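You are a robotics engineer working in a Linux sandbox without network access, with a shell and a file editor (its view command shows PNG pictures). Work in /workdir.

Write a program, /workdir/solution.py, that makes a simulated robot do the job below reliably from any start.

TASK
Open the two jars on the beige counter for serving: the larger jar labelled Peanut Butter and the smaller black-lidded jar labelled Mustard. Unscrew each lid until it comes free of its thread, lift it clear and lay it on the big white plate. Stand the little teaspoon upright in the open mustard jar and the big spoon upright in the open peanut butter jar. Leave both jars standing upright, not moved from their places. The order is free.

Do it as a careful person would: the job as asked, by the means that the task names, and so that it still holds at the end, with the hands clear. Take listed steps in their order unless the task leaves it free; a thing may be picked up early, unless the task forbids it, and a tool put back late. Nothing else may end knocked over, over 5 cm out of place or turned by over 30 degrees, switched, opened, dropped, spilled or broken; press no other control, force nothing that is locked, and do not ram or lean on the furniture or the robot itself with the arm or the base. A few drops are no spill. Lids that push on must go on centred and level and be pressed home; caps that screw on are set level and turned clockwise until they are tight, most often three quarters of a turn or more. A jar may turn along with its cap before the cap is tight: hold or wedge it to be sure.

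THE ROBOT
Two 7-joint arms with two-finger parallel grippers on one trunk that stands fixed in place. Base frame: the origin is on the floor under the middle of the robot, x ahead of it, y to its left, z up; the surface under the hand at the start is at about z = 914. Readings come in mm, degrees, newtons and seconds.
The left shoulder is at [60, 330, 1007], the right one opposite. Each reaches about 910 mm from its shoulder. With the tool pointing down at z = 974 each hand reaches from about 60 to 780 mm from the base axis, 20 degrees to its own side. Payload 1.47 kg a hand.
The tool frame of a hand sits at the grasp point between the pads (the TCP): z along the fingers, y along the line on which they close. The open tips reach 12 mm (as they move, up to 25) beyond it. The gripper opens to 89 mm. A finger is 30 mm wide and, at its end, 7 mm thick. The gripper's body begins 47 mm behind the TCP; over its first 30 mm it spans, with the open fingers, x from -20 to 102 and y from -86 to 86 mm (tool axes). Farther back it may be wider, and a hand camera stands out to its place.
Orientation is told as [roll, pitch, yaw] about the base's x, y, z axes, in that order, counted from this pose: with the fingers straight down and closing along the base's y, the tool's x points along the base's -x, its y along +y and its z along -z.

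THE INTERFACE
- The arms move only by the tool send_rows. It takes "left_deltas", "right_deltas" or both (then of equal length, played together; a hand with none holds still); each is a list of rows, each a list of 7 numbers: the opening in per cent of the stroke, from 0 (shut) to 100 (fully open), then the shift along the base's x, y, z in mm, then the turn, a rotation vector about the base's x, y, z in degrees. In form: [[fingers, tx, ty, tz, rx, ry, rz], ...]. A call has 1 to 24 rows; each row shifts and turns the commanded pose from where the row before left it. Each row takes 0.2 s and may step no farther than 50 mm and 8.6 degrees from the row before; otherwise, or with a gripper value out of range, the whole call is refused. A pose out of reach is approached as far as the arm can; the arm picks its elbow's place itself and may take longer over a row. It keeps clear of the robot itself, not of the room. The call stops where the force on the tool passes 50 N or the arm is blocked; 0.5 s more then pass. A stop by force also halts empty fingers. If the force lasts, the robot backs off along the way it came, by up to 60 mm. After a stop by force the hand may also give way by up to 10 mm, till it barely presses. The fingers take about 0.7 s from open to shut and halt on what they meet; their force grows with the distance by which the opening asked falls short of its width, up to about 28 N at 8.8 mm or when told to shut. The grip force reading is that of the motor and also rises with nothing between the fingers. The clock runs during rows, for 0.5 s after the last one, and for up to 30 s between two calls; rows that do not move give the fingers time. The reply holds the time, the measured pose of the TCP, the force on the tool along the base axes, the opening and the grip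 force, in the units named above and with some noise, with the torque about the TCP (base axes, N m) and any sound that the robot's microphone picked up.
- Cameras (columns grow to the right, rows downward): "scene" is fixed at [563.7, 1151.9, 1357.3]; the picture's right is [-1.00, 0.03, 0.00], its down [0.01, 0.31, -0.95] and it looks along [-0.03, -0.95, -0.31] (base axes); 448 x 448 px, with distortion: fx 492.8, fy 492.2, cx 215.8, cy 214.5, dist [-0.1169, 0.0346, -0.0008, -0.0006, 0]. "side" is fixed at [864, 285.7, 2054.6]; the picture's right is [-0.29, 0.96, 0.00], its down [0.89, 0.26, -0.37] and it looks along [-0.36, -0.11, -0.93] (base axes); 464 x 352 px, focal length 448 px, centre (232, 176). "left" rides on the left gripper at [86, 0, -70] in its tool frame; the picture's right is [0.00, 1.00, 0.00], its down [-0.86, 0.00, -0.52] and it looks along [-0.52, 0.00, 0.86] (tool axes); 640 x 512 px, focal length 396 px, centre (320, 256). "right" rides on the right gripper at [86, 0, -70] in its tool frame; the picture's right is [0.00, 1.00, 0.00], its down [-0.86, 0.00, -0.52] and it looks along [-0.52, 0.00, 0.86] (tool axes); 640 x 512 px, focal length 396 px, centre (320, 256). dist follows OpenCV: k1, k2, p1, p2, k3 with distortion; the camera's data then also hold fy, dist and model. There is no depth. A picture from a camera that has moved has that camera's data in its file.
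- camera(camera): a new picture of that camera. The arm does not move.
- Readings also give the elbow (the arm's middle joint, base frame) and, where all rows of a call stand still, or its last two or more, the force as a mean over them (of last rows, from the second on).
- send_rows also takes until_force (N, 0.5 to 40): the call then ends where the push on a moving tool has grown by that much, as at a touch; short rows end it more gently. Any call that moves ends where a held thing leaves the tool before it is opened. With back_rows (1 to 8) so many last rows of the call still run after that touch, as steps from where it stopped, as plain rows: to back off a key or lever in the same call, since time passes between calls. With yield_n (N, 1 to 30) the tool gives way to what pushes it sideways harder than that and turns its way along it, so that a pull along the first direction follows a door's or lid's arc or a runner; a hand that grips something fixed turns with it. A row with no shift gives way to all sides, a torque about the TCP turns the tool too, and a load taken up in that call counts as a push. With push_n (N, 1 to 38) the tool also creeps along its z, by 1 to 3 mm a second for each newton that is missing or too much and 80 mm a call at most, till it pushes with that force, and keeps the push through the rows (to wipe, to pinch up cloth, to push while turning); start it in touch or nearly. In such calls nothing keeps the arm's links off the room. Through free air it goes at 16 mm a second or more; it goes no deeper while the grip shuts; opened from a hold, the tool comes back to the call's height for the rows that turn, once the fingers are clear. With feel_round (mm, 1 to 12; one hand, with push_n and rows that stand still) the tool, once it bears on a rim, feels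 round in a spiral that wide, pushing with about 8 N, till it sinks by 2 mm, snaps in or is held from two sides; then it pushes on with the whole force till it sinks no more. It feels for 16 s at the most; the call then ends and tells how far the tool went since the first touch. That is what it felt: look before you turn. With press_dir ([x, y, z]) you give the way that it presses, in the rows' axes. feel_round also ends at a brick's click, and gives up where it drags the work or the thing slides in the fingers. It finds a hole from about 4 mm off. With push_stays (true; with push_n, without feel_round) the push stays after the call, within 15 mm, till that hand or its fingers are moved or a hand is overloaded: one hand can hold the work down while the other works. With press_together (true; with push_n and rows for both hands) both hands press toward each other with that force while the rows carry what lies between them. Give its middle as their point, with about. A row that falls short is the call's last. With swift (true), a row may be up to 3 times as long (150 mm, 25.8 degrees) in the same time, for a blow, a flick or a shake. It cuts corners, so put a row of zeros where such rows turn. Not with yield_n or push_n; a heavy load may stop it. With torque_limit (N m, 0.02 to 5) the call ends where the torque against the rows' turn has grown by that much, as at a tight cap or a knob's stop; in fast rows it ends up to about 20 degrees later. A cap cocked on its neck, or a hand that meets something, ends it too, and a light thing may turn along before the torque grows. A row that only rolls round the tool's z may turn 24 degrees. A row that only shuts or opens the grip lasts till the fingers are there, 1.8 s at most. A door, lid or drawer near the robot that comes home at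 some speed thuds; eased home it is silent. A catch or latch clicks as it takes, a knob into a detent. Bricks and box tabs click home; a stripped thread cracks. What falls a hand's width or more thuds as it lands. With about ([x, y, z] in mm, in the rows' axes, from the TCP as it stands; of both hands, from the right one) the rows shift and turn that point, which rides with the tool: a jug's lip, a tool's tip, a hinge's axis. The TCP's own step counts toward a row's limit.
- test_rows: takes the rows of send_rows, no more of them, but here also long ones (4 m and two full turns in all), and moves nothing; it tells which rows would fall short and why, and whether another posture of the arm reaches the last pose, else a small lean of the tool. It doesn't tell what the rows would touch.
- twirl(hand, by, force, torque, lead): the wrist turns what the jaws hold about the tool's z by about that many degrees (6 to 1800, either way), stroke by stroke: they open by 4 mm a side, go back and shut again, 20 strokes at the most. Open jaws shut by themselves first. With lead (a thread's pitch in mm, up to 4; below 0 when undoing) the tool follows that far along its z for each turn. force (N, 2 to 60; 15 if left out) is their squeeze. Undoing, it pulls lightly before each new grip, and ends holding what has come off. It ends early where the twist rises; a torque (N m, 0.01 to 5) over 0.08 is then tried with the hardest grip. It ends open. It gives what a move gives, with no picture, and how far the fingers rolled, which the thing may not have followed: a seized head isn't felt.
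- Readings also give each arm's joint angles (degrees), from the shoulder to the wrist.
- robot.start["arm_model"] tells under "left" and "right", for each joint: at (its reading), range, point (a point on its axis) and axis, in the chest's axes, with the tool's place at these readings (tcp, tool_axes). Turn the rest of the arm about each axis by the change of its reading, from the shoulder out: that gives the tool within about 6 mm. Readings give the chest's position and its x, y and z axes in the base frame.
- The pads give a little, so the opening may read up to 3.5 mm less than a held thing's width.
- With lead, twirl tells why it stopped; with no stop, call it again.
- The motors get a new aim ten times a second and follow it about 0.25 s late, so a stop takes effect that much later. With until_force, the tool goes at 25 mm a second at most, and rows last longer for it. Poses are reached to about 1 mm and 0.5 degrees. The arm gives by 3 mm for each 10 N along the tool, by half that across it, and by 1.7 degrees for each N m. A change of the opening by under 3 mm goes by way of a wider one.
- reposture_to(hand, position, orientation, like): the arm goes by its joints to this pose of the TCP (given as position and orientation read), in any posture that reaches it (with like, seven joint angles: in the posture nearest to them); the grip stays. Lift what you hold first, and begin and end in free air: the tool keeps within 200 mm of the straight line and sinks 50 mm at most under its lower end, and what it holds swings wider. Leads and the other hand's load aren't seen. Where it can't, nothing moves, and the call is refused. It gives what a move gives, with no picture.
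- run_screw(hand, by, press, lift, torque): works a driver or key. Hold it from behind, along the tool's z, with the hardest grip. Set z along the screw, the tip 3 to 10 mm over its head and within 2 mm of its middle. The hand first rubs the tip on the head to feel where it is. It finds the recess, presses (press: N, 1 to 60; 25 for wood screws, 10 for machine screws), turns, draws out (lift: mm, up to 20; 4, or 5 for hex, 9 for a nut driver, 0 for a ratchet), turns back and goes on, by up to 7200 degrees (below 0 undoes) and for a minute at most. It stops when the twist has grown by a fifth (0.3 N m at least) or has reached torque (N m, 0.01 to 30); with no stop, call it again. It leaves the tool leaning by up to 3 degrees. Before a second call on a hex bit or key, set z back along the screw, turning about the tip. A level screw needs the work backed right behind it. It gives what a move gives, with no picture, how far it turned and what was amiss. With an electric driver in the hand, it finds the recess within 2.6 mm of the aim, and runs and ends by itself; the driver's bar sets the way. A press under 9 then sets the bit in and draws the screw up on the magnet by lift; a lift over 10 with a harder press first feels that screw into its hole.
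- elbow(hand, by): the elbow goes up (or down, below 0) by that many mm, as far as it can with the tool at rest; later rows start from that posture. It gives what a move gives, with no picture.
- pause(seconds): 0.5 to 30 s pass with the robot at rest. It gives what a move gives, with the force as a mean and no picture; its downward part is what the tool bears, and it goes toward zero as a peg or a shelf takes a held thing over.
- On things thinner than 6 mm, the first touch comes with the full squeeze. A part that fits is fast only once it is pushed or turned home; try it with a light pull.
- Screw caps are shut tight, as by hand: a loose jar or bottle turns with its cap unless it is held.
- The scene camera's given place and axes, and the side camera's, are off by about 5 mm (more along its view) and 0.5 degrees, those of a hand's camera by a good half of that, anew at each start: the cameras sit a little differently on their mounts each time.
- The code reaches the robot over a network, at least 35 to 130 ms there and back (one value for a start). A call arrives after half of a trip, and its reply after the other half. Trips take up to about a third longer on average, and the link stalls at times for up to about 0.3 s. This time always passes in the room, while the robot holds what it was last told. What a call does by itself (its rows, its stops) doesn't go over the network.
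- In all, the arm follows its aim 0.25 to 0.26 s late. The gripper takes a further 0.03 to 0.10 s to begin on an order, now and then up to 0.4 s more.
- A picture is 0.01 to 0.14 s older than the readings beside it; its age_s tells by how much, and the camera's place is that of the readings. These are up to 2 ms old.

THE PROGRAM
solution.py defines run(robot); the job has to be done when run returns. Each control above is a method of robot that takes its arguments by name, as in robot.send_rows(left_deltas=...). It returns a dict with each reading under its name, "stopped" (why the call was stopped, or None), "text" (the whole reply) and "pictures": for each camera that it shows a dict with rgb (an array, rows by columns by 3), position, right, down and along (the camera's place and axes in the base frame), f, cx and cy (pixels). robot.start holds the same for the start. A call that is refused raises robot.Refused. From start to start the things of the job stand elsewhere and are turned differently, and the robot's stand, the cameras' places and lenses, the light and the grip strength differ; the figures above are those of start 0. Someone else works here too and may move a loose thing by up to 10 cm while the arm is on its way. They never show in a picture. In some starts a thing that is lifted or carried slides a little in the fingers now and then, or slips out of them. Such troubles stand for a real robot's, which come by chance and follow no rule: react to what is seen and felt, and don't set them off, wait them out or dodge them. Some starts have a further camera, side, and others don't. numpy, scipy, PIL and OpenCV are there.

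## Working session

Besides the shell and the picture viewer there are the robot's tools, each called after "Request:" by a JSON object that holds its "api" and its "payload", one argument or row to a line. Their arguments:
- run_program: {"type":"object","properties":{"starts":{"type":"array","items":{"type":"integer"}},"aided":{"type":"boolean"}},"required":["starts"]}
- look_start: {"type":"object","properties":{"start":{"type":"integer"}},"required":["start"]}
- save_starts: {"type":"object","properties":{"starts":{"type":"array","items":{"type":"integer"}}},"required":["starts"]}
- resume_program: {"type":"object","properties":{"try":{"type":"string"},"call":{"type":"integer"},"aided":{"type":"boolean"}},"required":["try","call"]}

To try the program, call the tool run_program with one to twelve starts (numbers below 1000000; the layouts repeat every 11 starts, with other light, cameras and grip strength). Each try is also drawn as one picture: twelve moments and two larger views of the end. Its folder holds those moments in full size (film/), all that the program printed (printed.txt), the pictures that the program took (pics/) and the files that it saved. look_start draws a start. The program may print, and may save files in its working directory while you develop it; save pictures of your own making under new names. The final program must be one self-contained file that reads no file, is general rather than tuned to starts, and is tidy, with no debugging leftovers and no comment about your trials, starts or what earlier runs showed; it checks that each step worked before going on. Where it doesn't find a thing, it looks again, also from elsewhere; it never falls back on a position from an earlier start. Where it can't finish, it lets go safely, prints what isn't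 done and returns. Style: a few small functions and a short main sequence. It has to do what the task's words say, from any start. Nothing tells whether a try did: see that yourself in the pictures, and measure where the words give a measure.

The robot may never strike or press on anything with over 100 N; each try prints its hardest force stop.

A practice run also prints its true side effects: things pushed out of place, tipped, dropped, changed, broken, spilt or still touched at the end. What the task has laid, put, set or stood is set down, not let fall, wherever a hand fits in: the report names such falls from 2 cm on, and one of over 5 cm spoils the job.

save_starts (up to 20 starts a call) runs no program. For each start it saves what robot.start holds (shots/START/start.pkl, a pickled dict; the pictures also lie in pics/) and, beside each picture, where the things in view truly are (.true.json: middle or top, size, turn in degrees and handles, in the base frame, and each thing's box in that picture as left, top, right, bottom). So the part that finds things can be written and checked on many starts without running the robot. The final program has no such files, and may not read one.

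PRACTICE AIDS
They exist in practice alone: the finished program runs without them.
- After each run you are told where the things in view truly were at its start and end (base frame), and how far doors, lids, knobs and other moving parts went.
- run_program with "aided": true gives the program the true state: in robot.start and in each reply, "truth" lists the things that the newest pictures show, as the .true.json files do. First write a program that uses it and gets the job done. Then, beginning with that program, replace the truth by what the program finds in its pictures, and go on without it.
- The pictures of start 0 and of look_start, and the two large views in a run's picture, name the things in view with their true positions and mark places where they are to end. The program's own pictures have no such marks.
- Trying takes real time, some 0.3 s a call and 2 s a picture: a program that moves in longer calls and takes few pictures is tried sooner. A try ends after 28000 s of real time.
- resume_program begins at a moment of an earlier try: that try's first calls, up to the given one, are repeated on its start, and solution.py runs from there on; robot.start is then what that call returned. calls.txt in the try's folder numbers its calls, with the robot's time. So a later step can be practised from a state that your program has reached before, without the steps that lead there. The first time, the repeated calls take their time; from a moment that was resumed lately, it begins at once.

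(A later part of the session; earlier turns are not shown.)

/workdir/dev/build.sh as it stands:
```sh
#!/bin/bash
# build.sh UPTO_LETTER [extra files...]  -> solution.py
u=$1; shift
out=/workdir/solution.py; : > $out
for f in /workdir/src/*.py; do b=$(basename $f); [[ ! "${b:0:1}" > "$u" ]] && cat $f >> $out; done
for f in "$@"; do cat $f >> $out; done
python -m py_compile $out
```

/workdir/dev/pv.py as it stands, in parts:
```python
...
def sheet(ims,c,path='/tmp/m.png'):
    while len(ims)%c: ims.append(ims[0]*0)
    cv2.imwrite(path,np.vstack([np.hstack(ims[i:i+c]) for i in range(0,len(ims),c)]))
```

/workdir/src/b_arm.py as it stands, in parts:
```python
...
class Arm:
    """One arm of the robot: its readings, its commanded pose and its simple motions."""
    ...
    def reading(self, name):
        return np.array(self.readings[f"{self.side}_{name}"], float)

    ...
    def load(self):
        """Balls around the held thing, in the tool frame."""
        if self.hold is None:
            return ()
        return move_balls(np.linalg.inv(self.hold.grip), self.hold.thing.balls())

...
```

View /tmp/m.png

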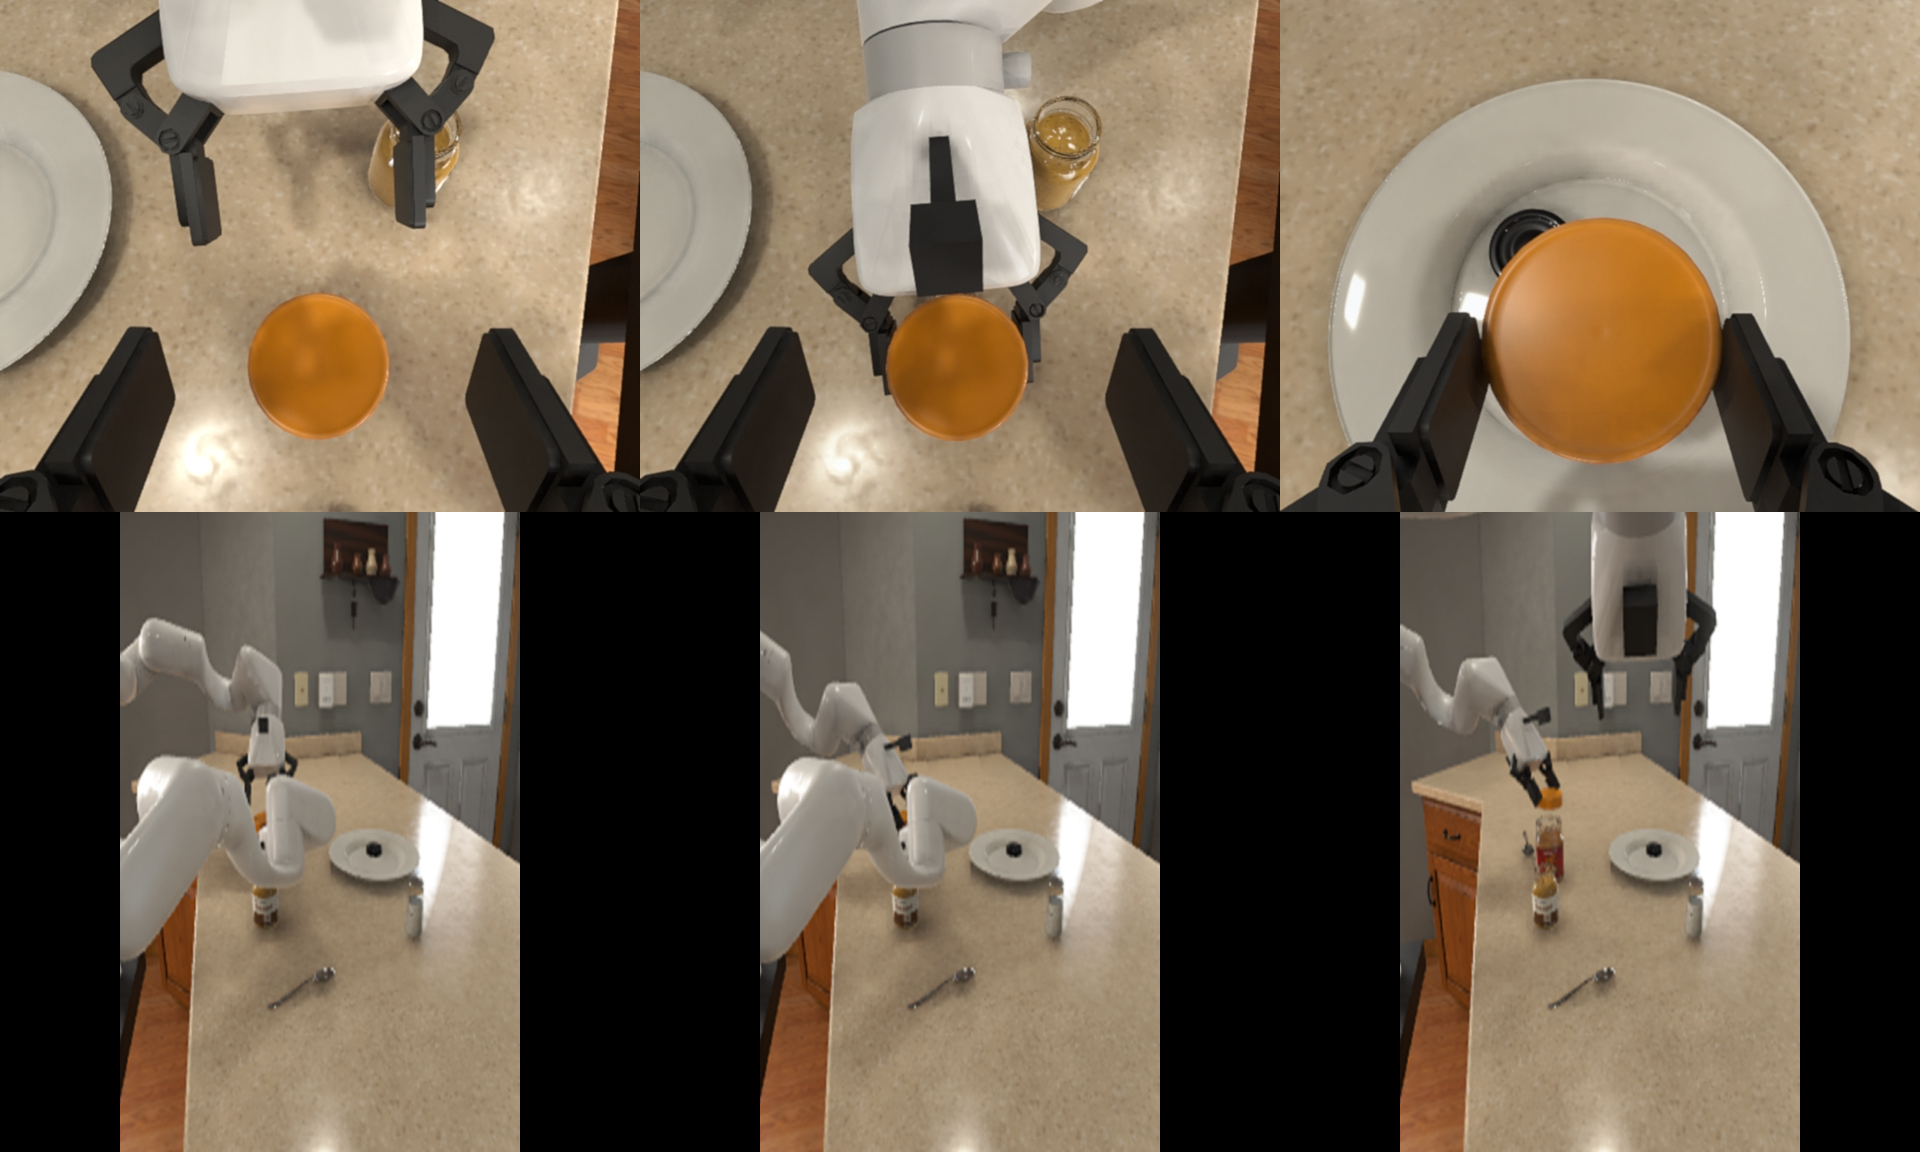

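```bash
cd /workdir; sed -n 74,96p runs/040_start103/calls.txt | awk '{printf "%s:%s:%s  ",$1,$2,substr($4,1,4)}'; echo; cat > dev/jarwatch.py <<'EOF'
# ---- practice only: prints the jars' true places whenever they change
_send3=Arm.send; _LAST={}
def _send4(self,rows,**k):
    s=_send3(self,rows,**k)
    for t in self.readings.get('truth',[]):
        if t['name'].endswith('jar'):
            now=np.array([*t['centre'],t['yaw'],t['tilt']]); old=_LAST.setdefault(t['name'],now)
            if np.abs(now-old).max()>1.5:
                _LAST[t['name']]=now; o=self.other
                print('   JAR',t['name'][:4],now,self.side,'rows',len(rows),np.sum(rows,0)[1:].round(1),'gap',self.gap,self.reading('finger_force'),'M',self.reading('moment'),'F',self.reading('wrist_force'),'| other gap',o.gap,o.reading('finger_force'),'M',o.reading('moment'),'F',o.reading('wrist_force'))
    return s
Arm.send=_send4
EOF
dev/build.sh g dev/logpics.py dev/trace.py dev/st0.py dev/jarwatch.py; python - <<'EOF'
import json
print(json.load(open('/workdir/runs/040_start103/pics/109_left.json')).keys())
EOF
```

```text
74:145.8:send  75:147.0:send  76:148.1:paus  77:148.2:came  78:154.5:repo  79:156.1:repo  80:157.8:repo  81:159.5:repo  82:161.8:repo  83:162.9:paus  84:162.9:came  85:164.4:send  86:168.8:send  87:170.3:send  88:171.4:paus  89:171.5:came  90:173.5:send  91:175.7:send  92:177.2:send  93:182.0:send  94:183.4:send  95:184.2:send  96:185.2:send  
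dict_keys(['position', 'right', 'down', 'along', 'f', 'cx', 'cy', 'age_s'])
```

Request:
{"api": "run_program", "payload": {
  "starts": [103,102,108],
  "aided": true
}}

```text
start 103: the program ran to its end; ended at 1436 s after 601 calls; force stops 0; side effects: none; picture: runs/041_start103/film.png
truly, at the start (base frame, mm): peanut butter jar middle [564.0, 266.0, 969.0], turned -27.0 degrees; dinner plate middle [879.0, 240.0, 926.0], turned 161.0 degrees; mustard jar middle [533.0, 101.0, 957.0], turned -16.0 degrees; teaspoon middle [573.0, -97.0, 921.0], turned 12.0 degrees; spoon middle [521.0, 456.0, 923.0], turned -90.0 degrees; lid middle [533.0, 101.0, 997.0], turned -16.0 degrees; lid middle [564.0, 266.0, 1017.0], turned -27.0 degrees
truly, at the end (base frame, mm): peanut butter jar middle [565.0, 265.0, 969.0], turned -26.0 degrees; dinner plate middle [879.0, 240.0, 926.0], turned 161.0 degrees; mustard jar middle [533.0, 102.0, 957.0], turned -15.0 degrees; teaspoon middle [568.0, 97.0, 921.0], turned 102.0 degrees; spoon middle [572.0, 292.0, 1011.0], turned -116.0 degrees
 0.0, 9.0] merit -2.9> hold teaspoon ->  cpu 0.6 
[366] stand_spoon  mustard jar left !! Trouble('the left arm was stopped: stopped (left hand): the held thing left the tool; the commanded pose is now the measured one')
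Trouble: the left arm was stopped: stopped (left hand): the held thing left the tool; the commanded pose is now the measured one
   survey 30 peanu:2 shake:2 musta:2 big s:3 orang:2 teasp:2 black:3 plate:3
Trouble: there is no way to reach the teaspoon
   survey 37 peanu:2 shake:3 musta:2 big s:3 orang:1 teasp:2 black:1 plate:3
Trouble: there is no way to reach the teaspoon
   survey 44 peanu:3 shake:2 musta:2 big s:3 orang:2 teasp:2 black:3 plate:3
Trouble: there is no way to reach the teaspoon
   survey 51 peanu:1 shake:2 musta:2 big s:3 orang:1 teasp:2 black:2 plate:2
Trouble: there is no way to reach the teaspoon
   survey 58 peanu:2 shake:3 musta:2 big s:3 orang:1 teasp:3 black:2 plate:3
Trouble: there is no way to reach the teaspoon
   survey 65 peanu:2 shake:3 musta:2 big s:3 orang:2 teasp:2 black:3 plate:3
Trouble: there is no way to reach the teaspoon
   survey 72 peanu:2 shake:3 musta:2 big s:3 orang:2 teasp:2 black:3 plate:3
[836] pick_up  <left [524.0, 455.0, 0.0, 270.0] merit -1.1> hold big spoon !! Trouble('the left hand has no proper hold of the big spoon')
Trouble: the left hand has no proper hold of the big spoon
   survey 80 peanu:3 shake:3 musta:2 big s:3 orang:2 teasp:3 black:3 plate:3
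[911] pick_up <left [445.0, 460.0, 0.0, 278.0] merit -4.3> hold big spoon ->  cpu 0.6 
[938] stand_spoon peanut butter jar left ->  cpu 1.7 z 1079.3 gap 88.8
   survey 89 peanu:3 shake:2 musta:2 orang:2 teasp:3 black:3 plate:3
Trouble: there is no way to reach the teaspoon
   survey 96 peanu:3 shake:3 musta:2 orang:2 teasp:2 black:3 plate:3
Trouble: there is no way to reach the teaspoon
   survey 103 peanu:3 shake:2 musta:2 orang:2 teasp:2 black:3 plate:3
Trouble: there is no way to reach the teaspoon
   survey 110 peanu:2 shake:2 musta:2 orang:1 teasp:2 black:0 plate:2
Trouble: there is no way to reach the teaspoon
   survey 117 peanu:2 shake:2 musta:2 orang:1 teasp:3 black:2 plate:3
Trouble: there is no way to reach the teaspoon
   survey 124 peanu:2 shake:2 musta:2 orang:0 teasp:2 black:2 plate:3
Trouble: there is no way to reach the teaspoon
   survey 131 peanu:3 shake:2 musta:2 orang:2 teasp:2 black:3 plate:3
   survey 137 peanu:2 shake:3 musta:2 orang:2 teasp:2 black:3 plate:3
Not done: the teaspoon does not stand in the mustard jar

start 102: the program ran to its end; ended at 1002 s after 475 calls; force stops 0; side effects: teaspoon on the floor; picture: runs/041_start102/film.png
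truly, at the start (base frame, mm): peanut butter jar middle [547.0, 302.0, 969.0], turned -29.0 degrees; dinner plate middle [797.0, 179.0, 926.0], turned 81.0 degrees; mustard jar middle [642.0, -176.0, 957.0], turned -12.0 degrees; teaspoon middle [419.0, -318.0, 921.0], turned 35.0 degrees; spoon middle [517.0, 549.0, 923.0], turned 10.0 degrees; lid middle [547.0, 302.0, 1017.0], turned -29.0 degrees; lid middle [642.0, -176.0, 997.0], turned -12.0 degrees
truly, at the end (base frame, mm): peanut butter jar middle [547.0, 302.0, 969.0], turned -29.0 degrees; dinner plate middle [797.0, 179.0, 926.0], turned 81.0 degrees; mustard jar middle [641.0, -175.0, 957.0], turned -11.0 degrees; teaspoon middle [325.0, -387.0, 8.0], turned 36.0 degrees; spoon middle [548.0, 330.0, 1011.0], turned -94.0 degrees
truly, parts that move: utensil drawer slides from 0 (shut) to 380 (open) mm: 0 at the start, 0 to 0 on the way, 0 at the end; towel drawer slides from 0 (shut) to 380 (open) mm: 0 at the start, 0 to 0 on the way, -0 at the end
 4 (right hand): the held thing left the tool; the commanded pose is now the measured one [ 390.8 -338.1  971.1]
[374] pick_up  <right [417.0, -317.0, 0.0, 35.0] merit -12.6> hold teaspoon !! Trouble('the right hand did not get through: stopped in row 4 (right hand): the held thing left the tool; the commanded pose is now the measured one')
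Trouble: the right hand did not get through: stopped in row 4 (right hand): the held thing left the tool; the commanded pose is now the measured one
   survey 30 orang:2 peanu:0 shake:1 teasp:2 musta:2 big s:1 black:1 plate:1
   STOP right stopped in row 3 (right hand): the held thing left the tool; the commanded pose is now the measured one [ 390.  -342.7  956.3]
[456] pick_up  <right [419.0, -323.0, 0.0, 32.0] merit -12.5> hold teaspoon !! Trouble('the right hand did not get through: stopped in row 3 (right hand): the held thing left the tool; the commanded pose is now the measured one')
Trouble: the right hand did not get through: stopped in row 3 (right hand): the held thing left the tool; the commanded pose is now the measured one
   survey 38 orang:2 peanu:1 shake:1 teasp:2 musta:2 big s:1 black:1 plate:1
[537] pick_up <right [388.0, -302.0, 0.0, 48.0] merit -14.4> hold teaspoon ->  cpu 0.6 
[539] stand_spoon  mustard jar right !! Trouble('the right arm was stopped: stopped (right hand): the held thing left the tool; the commanded pose is now the measured one')
Trouble: the right arm was stopped: stopped (right hand): the held thing left the tool; the commanded pose is now the measured one
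   survey 46 orang:2 peanu:1 shake:1 teasp:- musta:2 big s:1 black:1 plate:0
   survey 54 orang:2 peanu:1 shake:1 teasp:- musta:1 big s:1 black:1 plate:1
   swing off right [-22.   2.  12. 114.  67.  47. -98.] [ 20.  -0. -20.  -0.   1.   1.  -0.]
Trouble: the teaspoon is not to be seen
   survey 63 orang:2 peanu:0 shake:1 teasp:- musta:2 big s:1 black:1 plate:1
   survey 71 orang:2 peanu:1 shake:1 teasp:- musta:0 big s:1 black:1 plate:1
[835] pick_up  <left [516.0, 550.0, 0.0, 10.0] merit -4.8> hold big spoon !! Trouble('the left hand has no proper hold of the big spoon')
Trouble: the left hand has no proper hold of the big spoon
   survey 80 orang:2 peanu:1 shake:1 big s:1 musta:2 black:1 plate:1
[915] pick_up <left [506.0, 604.0, 0.0, 17.0] merit -4.3> hold big spoon ->  cpu 0.6 
[945] stand_spoon peanut butter jar left ->  cpu 2.2 z 1078.6 gap 88.3
   survey 89 orang:2 peanu:0 shake:1 musta:2 black:1 plate:1
The job is done.

start 108: the program ran to its end; ended at 420 s after 220 calls; force stops 0; side effects: none; picture: runs/041_start108/film.png
truly, at the start (base frame, mm): peanut butter jar middle [377.0, 4.0, 969.0], turned 139.0 degrees; dinner plate middle [822.0, 30.0, 926.0], turned -90.0 degrees; mustard jar middle [585.0, -318.0, 957.0], turned 150.0 degrees; teaspoon middle [685.0, -426.0, 921.0], turned 16.0 degrees; spoon middle [522.0, 292.0, 923.0], turned -129.0 degrees; lid middle [377.0, 4.0, 1017.0], turned 139.0 degrees
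truly, at the end (base frame, mm): peanut butter jar middle [377.0, 6.0, 969.0], turned 141.0 degrees; dinner plate middle [823.0, 29.0, 926.0], turned -90.0 degrees; mustard jar middle [585.0, -319.0, 957.0], turned 150.0 degrees; teaspoon middle [589.0, -334.0, 987.0], turned 106.0 degrees; spoon middle [362.0, -18.0, 1011.0], turned 63.0 degrees
truly, parts that move: utensil drawer slides from 0 (shut) to 380 (open) mm: 0 at the start, 0 to 0 on the way, 0 at the end; towel drawer slides from 0 (shut) to 380 (open) mm: 0 at the start, 0 to 0 on the way, 0 at the end; cutlery drawer slides from 0 (shut) to 380 (open) mm: 0 at the start, 0 to 0 on the way, 0 at the end
   REFUSED right
   survey 6 musta:2 shake:1 peanu:1 teasp:1 big s:2 plate:2 black:2 orang:1
[27] plan_unscrewing mustard jar -> <right [90, 35] merit -37.1><left [260, 16] merit -16.0> cpu 4.1 
   JAR must [ 583. -319.  957.  149.    0.] right rows 9 [-11.9   0.    0.    0.   -0.  -60. ] gap 64.8 0.1 M [ 0.02 -0.02  0.02] F [-0.8  0.9 -0.4] | other gap 58.7 28.2 M [-0.03  0.03 -0.03] F [0.6 0.1 0.9]
   JAR must [ 585. -319.  957.  150.    0.] right rows 5 [0. 0. 7. 0. 0. 0.] gap 50.2 27.3 M [ 0.02  0.13 -0.01] F [ 0.  -0.8 -2.7] | other gap 58.7 27.8 M [ 0.04 -0.08  0.01] F [-0.3 -0.2 -1.6]
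   JAR must [ 585. -319.  960.  150.    0.] right rows 5 [0. 0. 7. 0. 0. 0.] gap 50.1 27.3 M [-0.02 -0.01  0.01] F [ 0.  -0.8 -2.7] | other gap 58.7 28.0 M [-0.04 -0.05 -0.02] F [-0.5 -0.2  0. ]
   JAR must [ 585. -319.  962.  150.    0.] right rows 5 [0. 0. 7. 0. 0. 0.] gap 51.1 27.8 M [-0.04 -0.01 -0.05] F [ 0.9  0.1 -1.6] | other gap 58.7 27.7 M [-0.01 -0.02  0.04] F [-1.4 -0.1 -1.5]
   JAR must [ 584. -319.  960.  150.    0.] right rows 1 [-1.   0.3 -2.7  0.2  0.4 -0.4] gap 51.1 28.0 M [-0.15 -0.17  0.01] F [ 3.1 -1.7 -1.3] | other gap 58.7 27.4 M [ 0.02  0.05 -0.04] F [-2.8  1.8 -2.3]
   JAR must [ 585. -319.  957.  150.    0.] left rows 2 [ 0.  0. -5.  0.  0.  0.] gap 58.7 27.8 M [0.03 0.01 0.01] F [-0.3  0.3 -0.9] | other gap 49.9 27.8 M [-0.02  0.02 -0.02] F [ 0.8 -0.3  0.3]
[156] put_down right [853.0, -3.0, 6.0, 45.0] ->  cpu 0.3 z 1035.9 gap 89.1
[156] plan_unscrewing peanut butter jar -> <left [345, 120] merit -26.1><right [340, 10] merit -13.8> cpu 4.7 
   JAR pean [378.   6. 969. 140.   0.] left rows 1 [0. 0. 0. 0. 0. 0.] gap 73.4 27.1 M [-0.09  0.08  0.  ] F [-0.6 -2.5  1.4] | other gap 76.1 27.8 M [-0.03  0.06  0.08] F [0.4 2.7 0. ]
[264] put_down left [800.0, 54.0, 6.0, 150.0] ->  cpu 0.3 z 1034.5 gap 87.4
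   near 15 teaspoon err [3.9 0.9 0.  0.4] was off 1
[286] pick_up <right [684.0, -425.0, 0.0, 16.0] merit -2.6> hold teaspoon ->  cpu 0.6 
[311] stand_spoon mustard jar right ->  cpu 2.0 z 1056.3 gap 88.8
   near 18 big spoon err [ -2.3  -1.6   0.  360.2] was off 2
[332] pick_up <left [521.0, 294.0, 0.0, 231.0] merit -1.9> hold big spoon ->  cpu 0.5 
   swing off left [ 46.   1.  10.  97.   8.  78. -65.] [-30.   0.  30.   0.  -1.  -0.   0.]
[364] stand_spoon peanut butter jar left ->  cpu 2.1 z 1078.7 gap 88.4
   survey 26 musta:2 shake:1 peanu:3 plate:3 black:3 orang:4
The job is done.
```

```bash
cd /workdir; cut -c1-260 runs/041_start103/printed.txt | head -24; echo ------; cut -c1-260 runs/041_start102/printed.txt | head -24; cat > dev/sheet.py <<'EOF'
import sys,glob,cv2,numpy as np,json
# sheet.py RUN first last [scale] : hand pictures that aren't survey views
run,a,b=sys.argv[1],int(sys.argv[2]),int(sys.argv[3]); k=float(sys.argv[4]) if len(sys.argv)>4 else .6
ims=[]
for f in sorted(glob.glob(f'/workdir/runs/{run}/pics/*.png')):
    n=f.split('/')[-1][:-4]; i=int(n.split('_')[0])
    j=json.load(open(f[:-4]+'.json'))
    if a<=i<=b and i>0 and j['position'][2]<1290:
        im=cv2.resize(cv2.imread(f),None,fx=k,fy=k,interpolation=cv2.INTER_AREA); cv2.putText(im,n,(4,18),0,.6,(0,0,255),2); ims.append(im)
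c=int(1920//ims[0].shape[1])
while len(ims)%c: ims.append(ims[0]*0)
cv2.imwrite('/tmp/m.png',np.vstack([np.hstack(ims[i:i+c]) for i in range(0,len(ims),c)]))
EOF
python dev/sheet.py 040_start108 170 999
```

```text
   survey 6 peanu:0 shake:3 musta:2 big s:3 orang:0 teasp:3 black:2 plate:2
[32] plan_unscrewing mustard jar -> <left [255, 45] merit -36.6><right [70, 24] merit -14.0> cpu 6.4 
   JAR must [533. 101. 959. -15.   1.] left rows 5 [0. 0. 7. 0. 0. 0.] gap 50.3 27.9 M [ 0.   -0.01 -0.02] F [ 0.7  0.3 -0.6] | other gap 59.3 28.6 M [-0.04  0.01  0.02] F [ 0.4  0.4 -2.1]
   JAR must [533. 102. 957. -15.   1.] right rows 2 [ 0.  0. -5.  0.  0.  0.] gap 59.3 27.9 M [-0.03 -0.09 -0.01] F [ 0.5 -0.3  0.2] | other gap 50.6 27.8 M [-0.04 -0.01 -0.04] F [-1.1 -0.6 -0.1]
[153] put_down left [899.0, 280.0, 6.0, 345.0] ->  cpu 0.4 z 1038.2 gap 89.0
[153] plan_unscrewing peanut butter jar -> <left [285, 45] merit -50.8><right [110, 24] merit -27.0> cpu 4.5 
   JAR pean [564. 265. 969. -25.   0.] left rows 12 [-4.6 -1.2  0.7  0.  -0.  60. ] gap 72.5 28.6 M [ 0.02 -0.04 -0.09] F [-0.2  0.7 -1.7] | other gap 75.1 27.3 M [0.   0.02 0.09] F [-0.5 -0.7  1.1]
[258] put_down left [850.0, 226.0, 6.0, 30.0] ->  cpu 0.3 z 1033.2 gap 87.8
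   STOP left stopped in row 7 (left hand): the held thing left the tool; the commanded pose is now the measured one [ 536.4 -102.5 1028.8]
[281] pick_up  <left [571.0, -95.0, 0.0, 12.0] merit -2.9> hold teaspoon !! Trouble('the left hand did not get through: stopped in row 7 (left hand): the held thing left the tool; the commanded pose is now the measured one')
Trouble: the left hand did not get through: stopped in row 7 (left hand): the held thing left the tool; the commanded pose is now the measured one
   survey 22 peanu:2 shake:2 musta:2 big s:3 orang:2 teasp:1 black:3 plate:4
[362] pick_up <left [559.0, -96.0, 0.0, 9.0] merit -2.9> hold teaspoon ->  cpu 0.6 
[366] stand_spoon  mustard jar left !! Trouble('the left arm was stopped: stopped (left hand): the held thing left the tool; the commanded pose is now the measured one')
Trouble: the left arm was stopped: stopped (left hand): the held thing left the tool; the commanded pose is now the measured one
   survey 30 peanu:2 shake:2 musta:2 big s:3 orang:2 teasp:2 black:3 plate:3
Trouble: there is no way to reach the teaspoon
   survey 37 peanu:2 shake:3 musta:2 big s:3 orang:1 teasp:2 black:1 plate:3
Trouble: there is no way to reach the teaspoon
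   survey 44 peanu:3 shake:2 musta:2 big s:3 orang:2 teasp:2 black:3 plate:3
Trouble: there is no way to reach the teaspoon
   survey 51 peanu:1 shake:2 musta:2 big s:3 orang:1 teasp:2 black:2 plate:2
Trouble: there is no way to reach the teaspoon
   survey 58 peanu:2 shake:3 musta:2 big s:3 orang:1 teasp:3 black:2 plate:3
------
   survey 6 orang:1 peanu:1 shake:1 teasp:2 musta:1 big s:1 black:1 plate:1
[29] plan_unscrewing mustard jar -> <left [300, 35] merit -54.0><right [100, 16] merit -16.6> cpu 5.5 
[158] put_down left [827.0, 146.0, 6.0, 30.0] ->  cpu 0.4 z 1035.9 gap 88.2
[158] plan_unscrewing peanut butter jar -> <left [105, 105] merit -16.1><right [100, 10] merit -9.3> cpu 3.4 
[263] put_down left [763.0, 185.0, 6.0, 150.0] ->  cpu 0.4 z 1032.1 gap 87.5
   STOP right stopped in row 7 (right hand): the held thing left the tool; the commanded pose is now the measured one [ 392.9 -336.9 1016.7]
[289] pick_up  <right [420.0, -316.0, 0.0, 35.0] merit -12.5> hold teaspoon !! Trouble('the right hand did not get through: stopped in row 7 (right hand): the held thing left the tool; the commanded pose is now the measured one')
Trouble: the right hand did not get through: stopped in row 7 (right hand): the held thing left the tool; the commanded pose is now the measured one
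   survey 22 orang:2 peanu:1 shake:1 teasp:1 musta:2 big s:1 black:1 plate:1
   near 23 teaspoon err [ 3.2 -0.1  0.   2.4] was off 1
   STOP right stopped in row 4 (right hand): the held thing left the tool; the commanded pose is now the measured one [ 390.8 -338.1  971.1]
[374] pick_up  <right [417.0, -317.0, 0.0, 35.0] merit -12.6> hold teaspoon !! Trouble('the right hand did not get through: stopped in row 4 (right hand): the held thing left the tool; the commanded pose is now the measured one')
Trouble: the right hand did not get through: stopped in row 4 (right hand): the held thing left the tool; the commanded pose is now the measured one
   survey 30 orang:2 peanu:0 shake:1 teasp:2 musta:2 big s:1 black:1 plate:1
   STOP right stopped in row 3 (right hand): the held thing left the tool; the commanded pose is now the measured one [ 390.  -342.7  956.3]
[456] pick_up  <right [419.0, -323.0, 0.0, 32.0] merit -12.5> hold teaspoon !! Trouble('the right hand did not get through: stopped in row 3 (right hand): the held thing left the tool; the commanded pose is now the measured one')
Trouble: the right hand did not get through: stopped in row 3 (right hand): the held thing left the tool; the commanded pose is now the measured one
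   survey 38 orang:2 peanu:1 shake:1 teasp:2 musta:2 big s:1 black:1 plate:1
[537] pick_up <right [388.0, -302.0, 0.0, 48.0] merit -14.4> hold teaspoon ->  cpu 0.6 
[539] stand_spoon  mustard jar right !! Trouble('the right arm was stopped: stopped (right hand): the held thing left the tool; the commanded pose is now the measured one')
Trouble: the right arm was stopped: stopped (right hand): the held thing left the tool; the commanded pose is now the measured one
   survey 46 orang:2 peanu:1 shake:1 teasp:- musta:2 big s:1 black:1 plate:0
   survey 54 orang:2 peanu:1 shake:1 teasp:- musta:1 big s:1 black:1 plate:1
   swing off right [-22.   2.  12. 114.  67.  47. -98.] [ 20.  -0. -20.  -0.   1.   1.  -0.]
```

View /tmp/m.png

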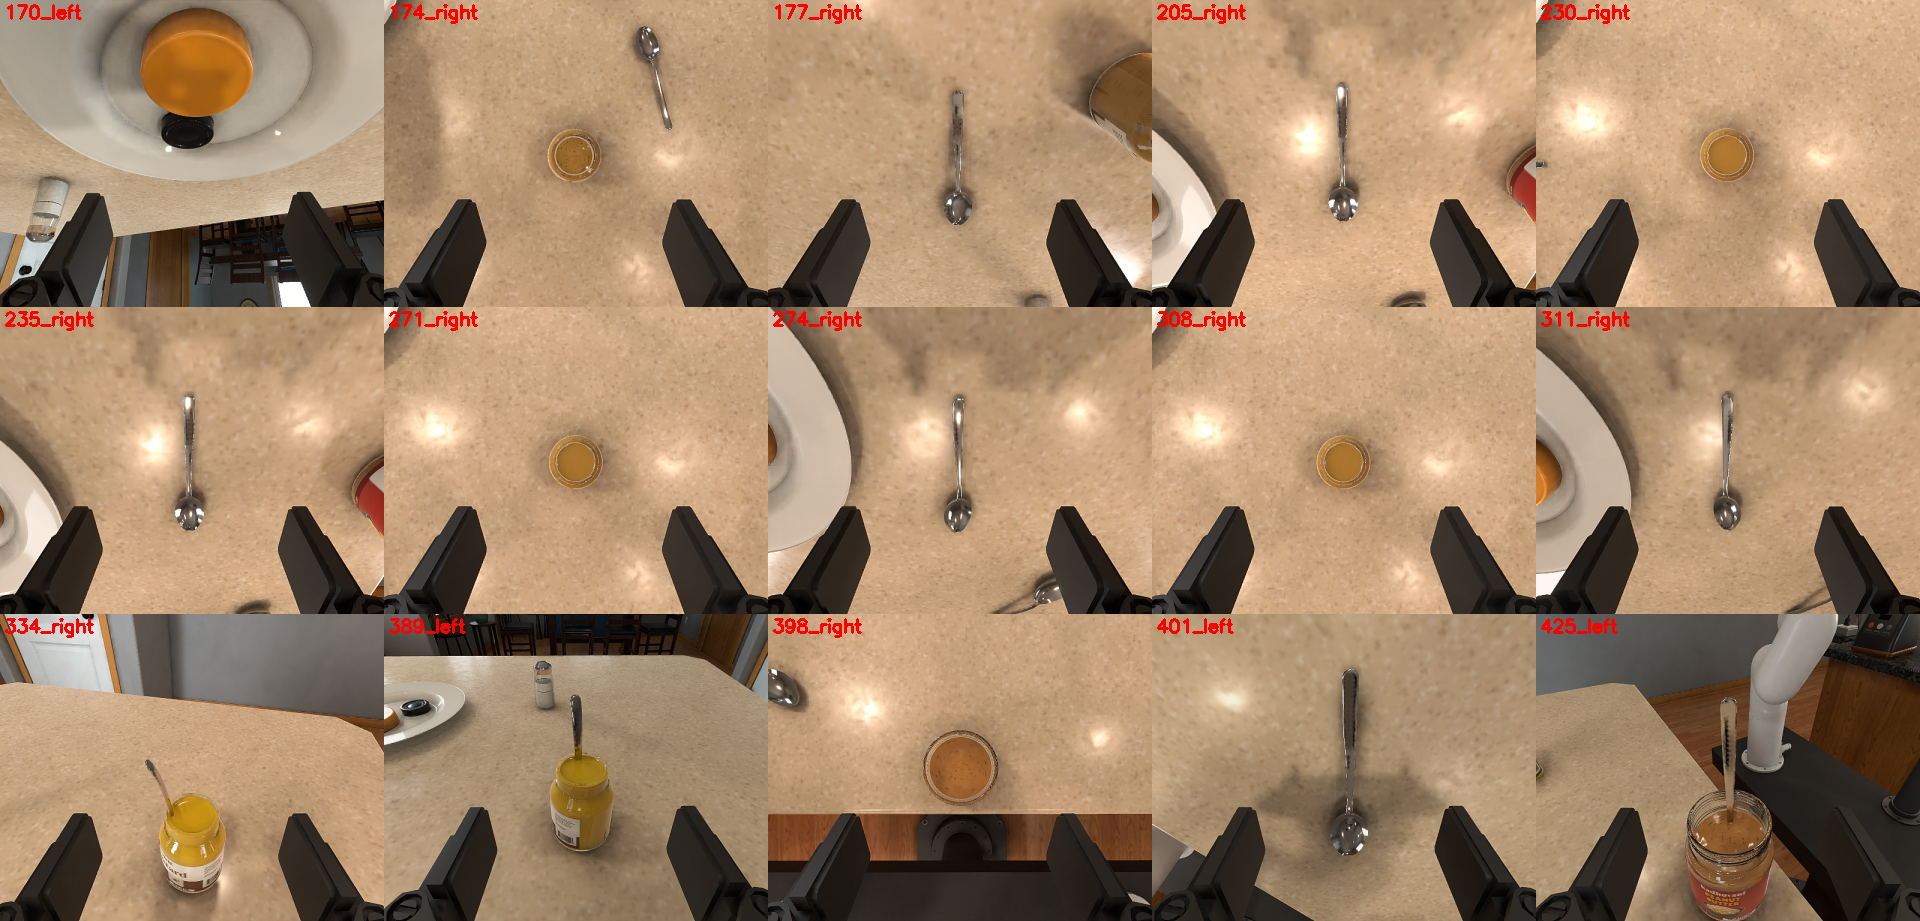

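```bash
cd /workdir; ls dev; for r in 025 026 027 028 029 030 031 032 033 034 035 036 037; do echo "== $r"; cut -c1-210 runs/${r}_start5/printed.txt | head -7; done 2>&1 | head -110
```

```text
a.png
aided.py
b.png
body.py
build.sh
e1.py
e2.py
e3.py
e4.py
exp.py
fake.py
jarwatch.py
kin.py
lay.py
lib0.py
load.py
logpics.py
logs.py
m0.png
m1.png
m2.png
m3.png
mont.py
ov.py
ov2.py
ov3.py
ov4.py
p1.py
p10.py
p11.py
p12.py
p13.py
p14.py
p15.py
p16.py
p17.py
p18.py
p19.py
p2.py
p3.py
p4.py
p5.py
p6.py
p7.py
p8.py
p9.py
plantest.py
pv.py
sheet.py
showlog.py
spoonviews.pkl
st0.py
t1.py
t2.py
trace.py
== 025
time: 270.9
left_position: [326.6, 516.3, 1398.5]
left_orientation: [-20.3, 22.8, 171.1]
left_wrist_force: [-0.5, -0.3, 0.4]
left_moment: [0.02, 0.01, 0.0]
left_finger_gap: 86.8
left_finger_force: 0.1
== 026
[589.8, -232.8, 1028.5] [0.0, -0.2, 37.1] 8.6 18.2
[{'name': 'teaspoon', 'centre': [618.0, -212.0, 1010.0], 'size': [140.0, 29.0, 14.0], 'yaw': 37.0, 'tilt': 2, 'foot_top_z': [1003.0, 1018.0], 'handles': [[602.0, -224.0, 1010.0]]}]

chest position: [0.0, -0.1, 1007.1]
chest axes: [[1.0, 0.0, 0.0], [0.0, 1.0, 0.0], [0.0, 0.0, 1.0]]
== 027
None [[638.0, -212.0, 1060.0]]
0, 1.0, 0.0], [0.0, 0.0, 1.0]]
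0, 1.0, 0.0], [0.0, 0.0, 1.0]]
== 028
None [[658.0, -211.0, 1089.0]]
0, 1.0, 0.0], [0.0, 0.0, 1.0]]
0, 1.0, 0.0], [0.0, 0.0, 1.0]]
== 029
None [[658.0, -211.0, 1110.0]]
, [0.0, 0.0, 1.0]]
heard: thud
0, 1.0, 0.0], [0.0, 0.0, 1.0]]
== 030
None [[658.0, -212.0, 1133.0]]
, [0.0, 0.0, 1.0]]
heard: thud
0, 1.0, 0.0], [0.0, 0.0, 1.0]]
== 031
None [[653.0, -211.0, 1160.0]]
, [0.0, 0.0, 1.0]]
heard: thud
0, 1.0, 0.0], [0.0, 0.0, 1.0]]
== 032
269.6 [ 513.8 -270.6 1185. ] [-49.7, 89.8, 40.1] 8.6 18.2 None [(array([-35.,  -0.,  18.]), 90)]
[-60.  -5. -30.  -0.  -0.   0.]
270.8 [ 503.8 -271.4 1180.2] [-94.1, 89.8, -4.2] 8.6 18.4 None [(array([-35.,  -0.,  19.]), 90)]
272.0 [ 494.1 -273.1 1175.7] [-90.8, 89.8, -1.0] 8.6 18.3 None [(array([-35.,   0.,  19.]), 90)]
273.1 [ 484.6 -274.1 1170.3] [-91.4, 89.8, -1.1] 8.6 17.6 None [(array([-35.,  -0.,  19.]), 90)]
274.3 [ 474.3 -273.6 1165.6] [-93.8, 89.8, -3.5] 8.6 17.7 None [(array([-35.,  -0.,  18.]), 90)]
275.5 [ 464.6 -275.3 1161.3] [-94.6, 89.8, -4.3] 8.6 17.9 None [(array([-35.,  -0.,  19.]), 90)]
== 033
None [[594.0, -306.0, 1151.0]]
, [0.0, 0.0, 1.0]]
heard: thud
0, 1.0, 0.0], [0.0, 0.0, 1.0]] [{'name': 'teaspoon', 'centre': [492.0, -358.0, 921.0], 'size': [140.0, 29.0, 14.0], 'yaw': 32.0, 'tilt': 5, 'foot_top_z': [913.0, 929.0], 'handles': [[476.0, -368.0, 921.0]]}]
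== 034
None [[594.0, -306.0, 1083.0]]
, [0.0, 0.0, 1.0]]
heard: thud
0, 1.0, 0.0], [0.0, 0.0, 1.0]] [{'name': 'teaspoon', 'centre': [537.0, -356.0, 921.0], 'size': [140.0, 29.0, 14.0], 'yaw': 25.0, 'tilt': 18, 'foot_top_z': [910.0, 933.0], 'handles': [[520.0, -364.0, 921.0]]}]
== 035
None [[610.0, -307.0, 1120.0]]
, [0.0, 0.0, 1.0]]
heard: thud
0, 1.0, 0.0], [0.0, 0.0, 1.0]] [{'name': 'teaspoon', 'centre': [526.0, -394.0, 921.0], 'size': [140.0, 29.0, 14.0], 'yaw': -48.0, 'tilt': 13, 'foot_top_z': [911.0, 932.0], 'handles': [[513.0, -380.0, 921.0]]}]
== 036
None [[618.0, -435.0, 1129.0]]
, [0.0, 0.0, 1.0]]
heard: thud
0, 1.0, 0.0], [0.0, 0.0, 1.0]] [{'name': 'teaspoon', 'centre': [569.0, -477.0, 921.0], 'size': [140.0, 29.0, 14.0], 'yaw': 40.0, 'tilt': 18, 'foot_top_z': [910.0, 933.0], 'handles': [[554.0, -489.0, 921.0]]}]
== 037
None [[611.0, -305.0, 1099.0]]
, [0.0, 0.0, 1.0]]
heard: thud
0, 1.0, 0.0], [0.0, 0.0, 1.0]] [{'name': 'teaspoon', 'centre': [692.0, -339.0, 921.0], 'size': [140.0, 29.0, 14.0], 'yaw': -162.0, 'tilt': 5, 'foot_top_z': [913.0, 929.0], 'handles': [[710.0, -333.0, 921.0]]}]
```

```bash
cd /workdir; for d in runs/02[34]_* runs/038_* runs/039_*; do echo "$(basename $d): $(grep -E '!!' $d/printed.txt | grep -E 'left the tool' | sed -E 's/.*\] ([a-z_]+) .*(teaspoon|big spoon|mustard jar|peanut butter jar).*(row [0-9]+|was stopped).*/\1:\2:\3/' | tr '\n' ';' | cut -c1-300)"; done; grep -n "opening" runs/024_start0/solution.py | head; grep -n -A3 'Spoon("' runs/024_start0/solution.py runs/023_start0/solution.py | grep Spoon
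```

```text
023_start0: 
023_start11: 
023_start13: 
023_start14: 
023_start15: 
023_start17: 
023_start2: 
023_start3: 
023_start4: 
023_start6: 
023_start8: 
023_start9: 
024_start0: 
024_start1: 
024_start10: 
024_start2: 
024_start3: 
024_start4: 
024_start5: stand_spoon:mustard jar:was stopped;merit:big spoon:row 7;stand_spoon:peanut butter jar:was stopped;stand_spoon:peanut butter jar:was stopped;
024_start6: 
024_start7: 
024_start8: merit:teaspoon:row 7;
024_start9: merit:teaspoon:row 4;stand_spoon:mustard jar:was stopped;
038_start0: 
038_start1: 
038_start5: merit:teaspoon:row 7;merit:teaspoon:row 3;stand_spoon:mustard jar:was stopped;merit:teaspoon:row 7;merit:teaspoon:row 7;
038_start9: 
039_start22: 
039_start25: stand_spoon:peanut butter jar:was stopped;
039_start29: 
39:    """A spoon with the width of its handle and the opening at which that is held."""
43:    opening: float
127:    """How far the finger tips stand beyond the TCP at an opening."""
153:    """The hand's balls at an opening; those of the fingers come last."""
240:    """A thing in a hand: the tool's pose in its frame, its width there and the opening to ask."""
244:    opening: float = 0.0
253:        self.commanded, self.opening = self.pose, OPEN
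298:            rows += [[100 * self.opening / OPEN, *(step / count).tolist()]] * count
324:    def grip(self, opening):
325:        self.opening = min(opening, OPEN)
runs/024_start0/solution.py:58:              Spoon("teaspoon", 140, 8.6, 6.4))
runs/024_start0/solution.py:60:             Spoon("big spoon", 189, 11, 0))
runs/023_start0/solution.py:53:MUSTARD = Jar("mustard jar", 30, 86, Round("black lid", 25.5, 13), 76, Spoon("teaspoon", 140))
runs/023_start0/solution.py:55:             Spoon("big spoon", 189))
```

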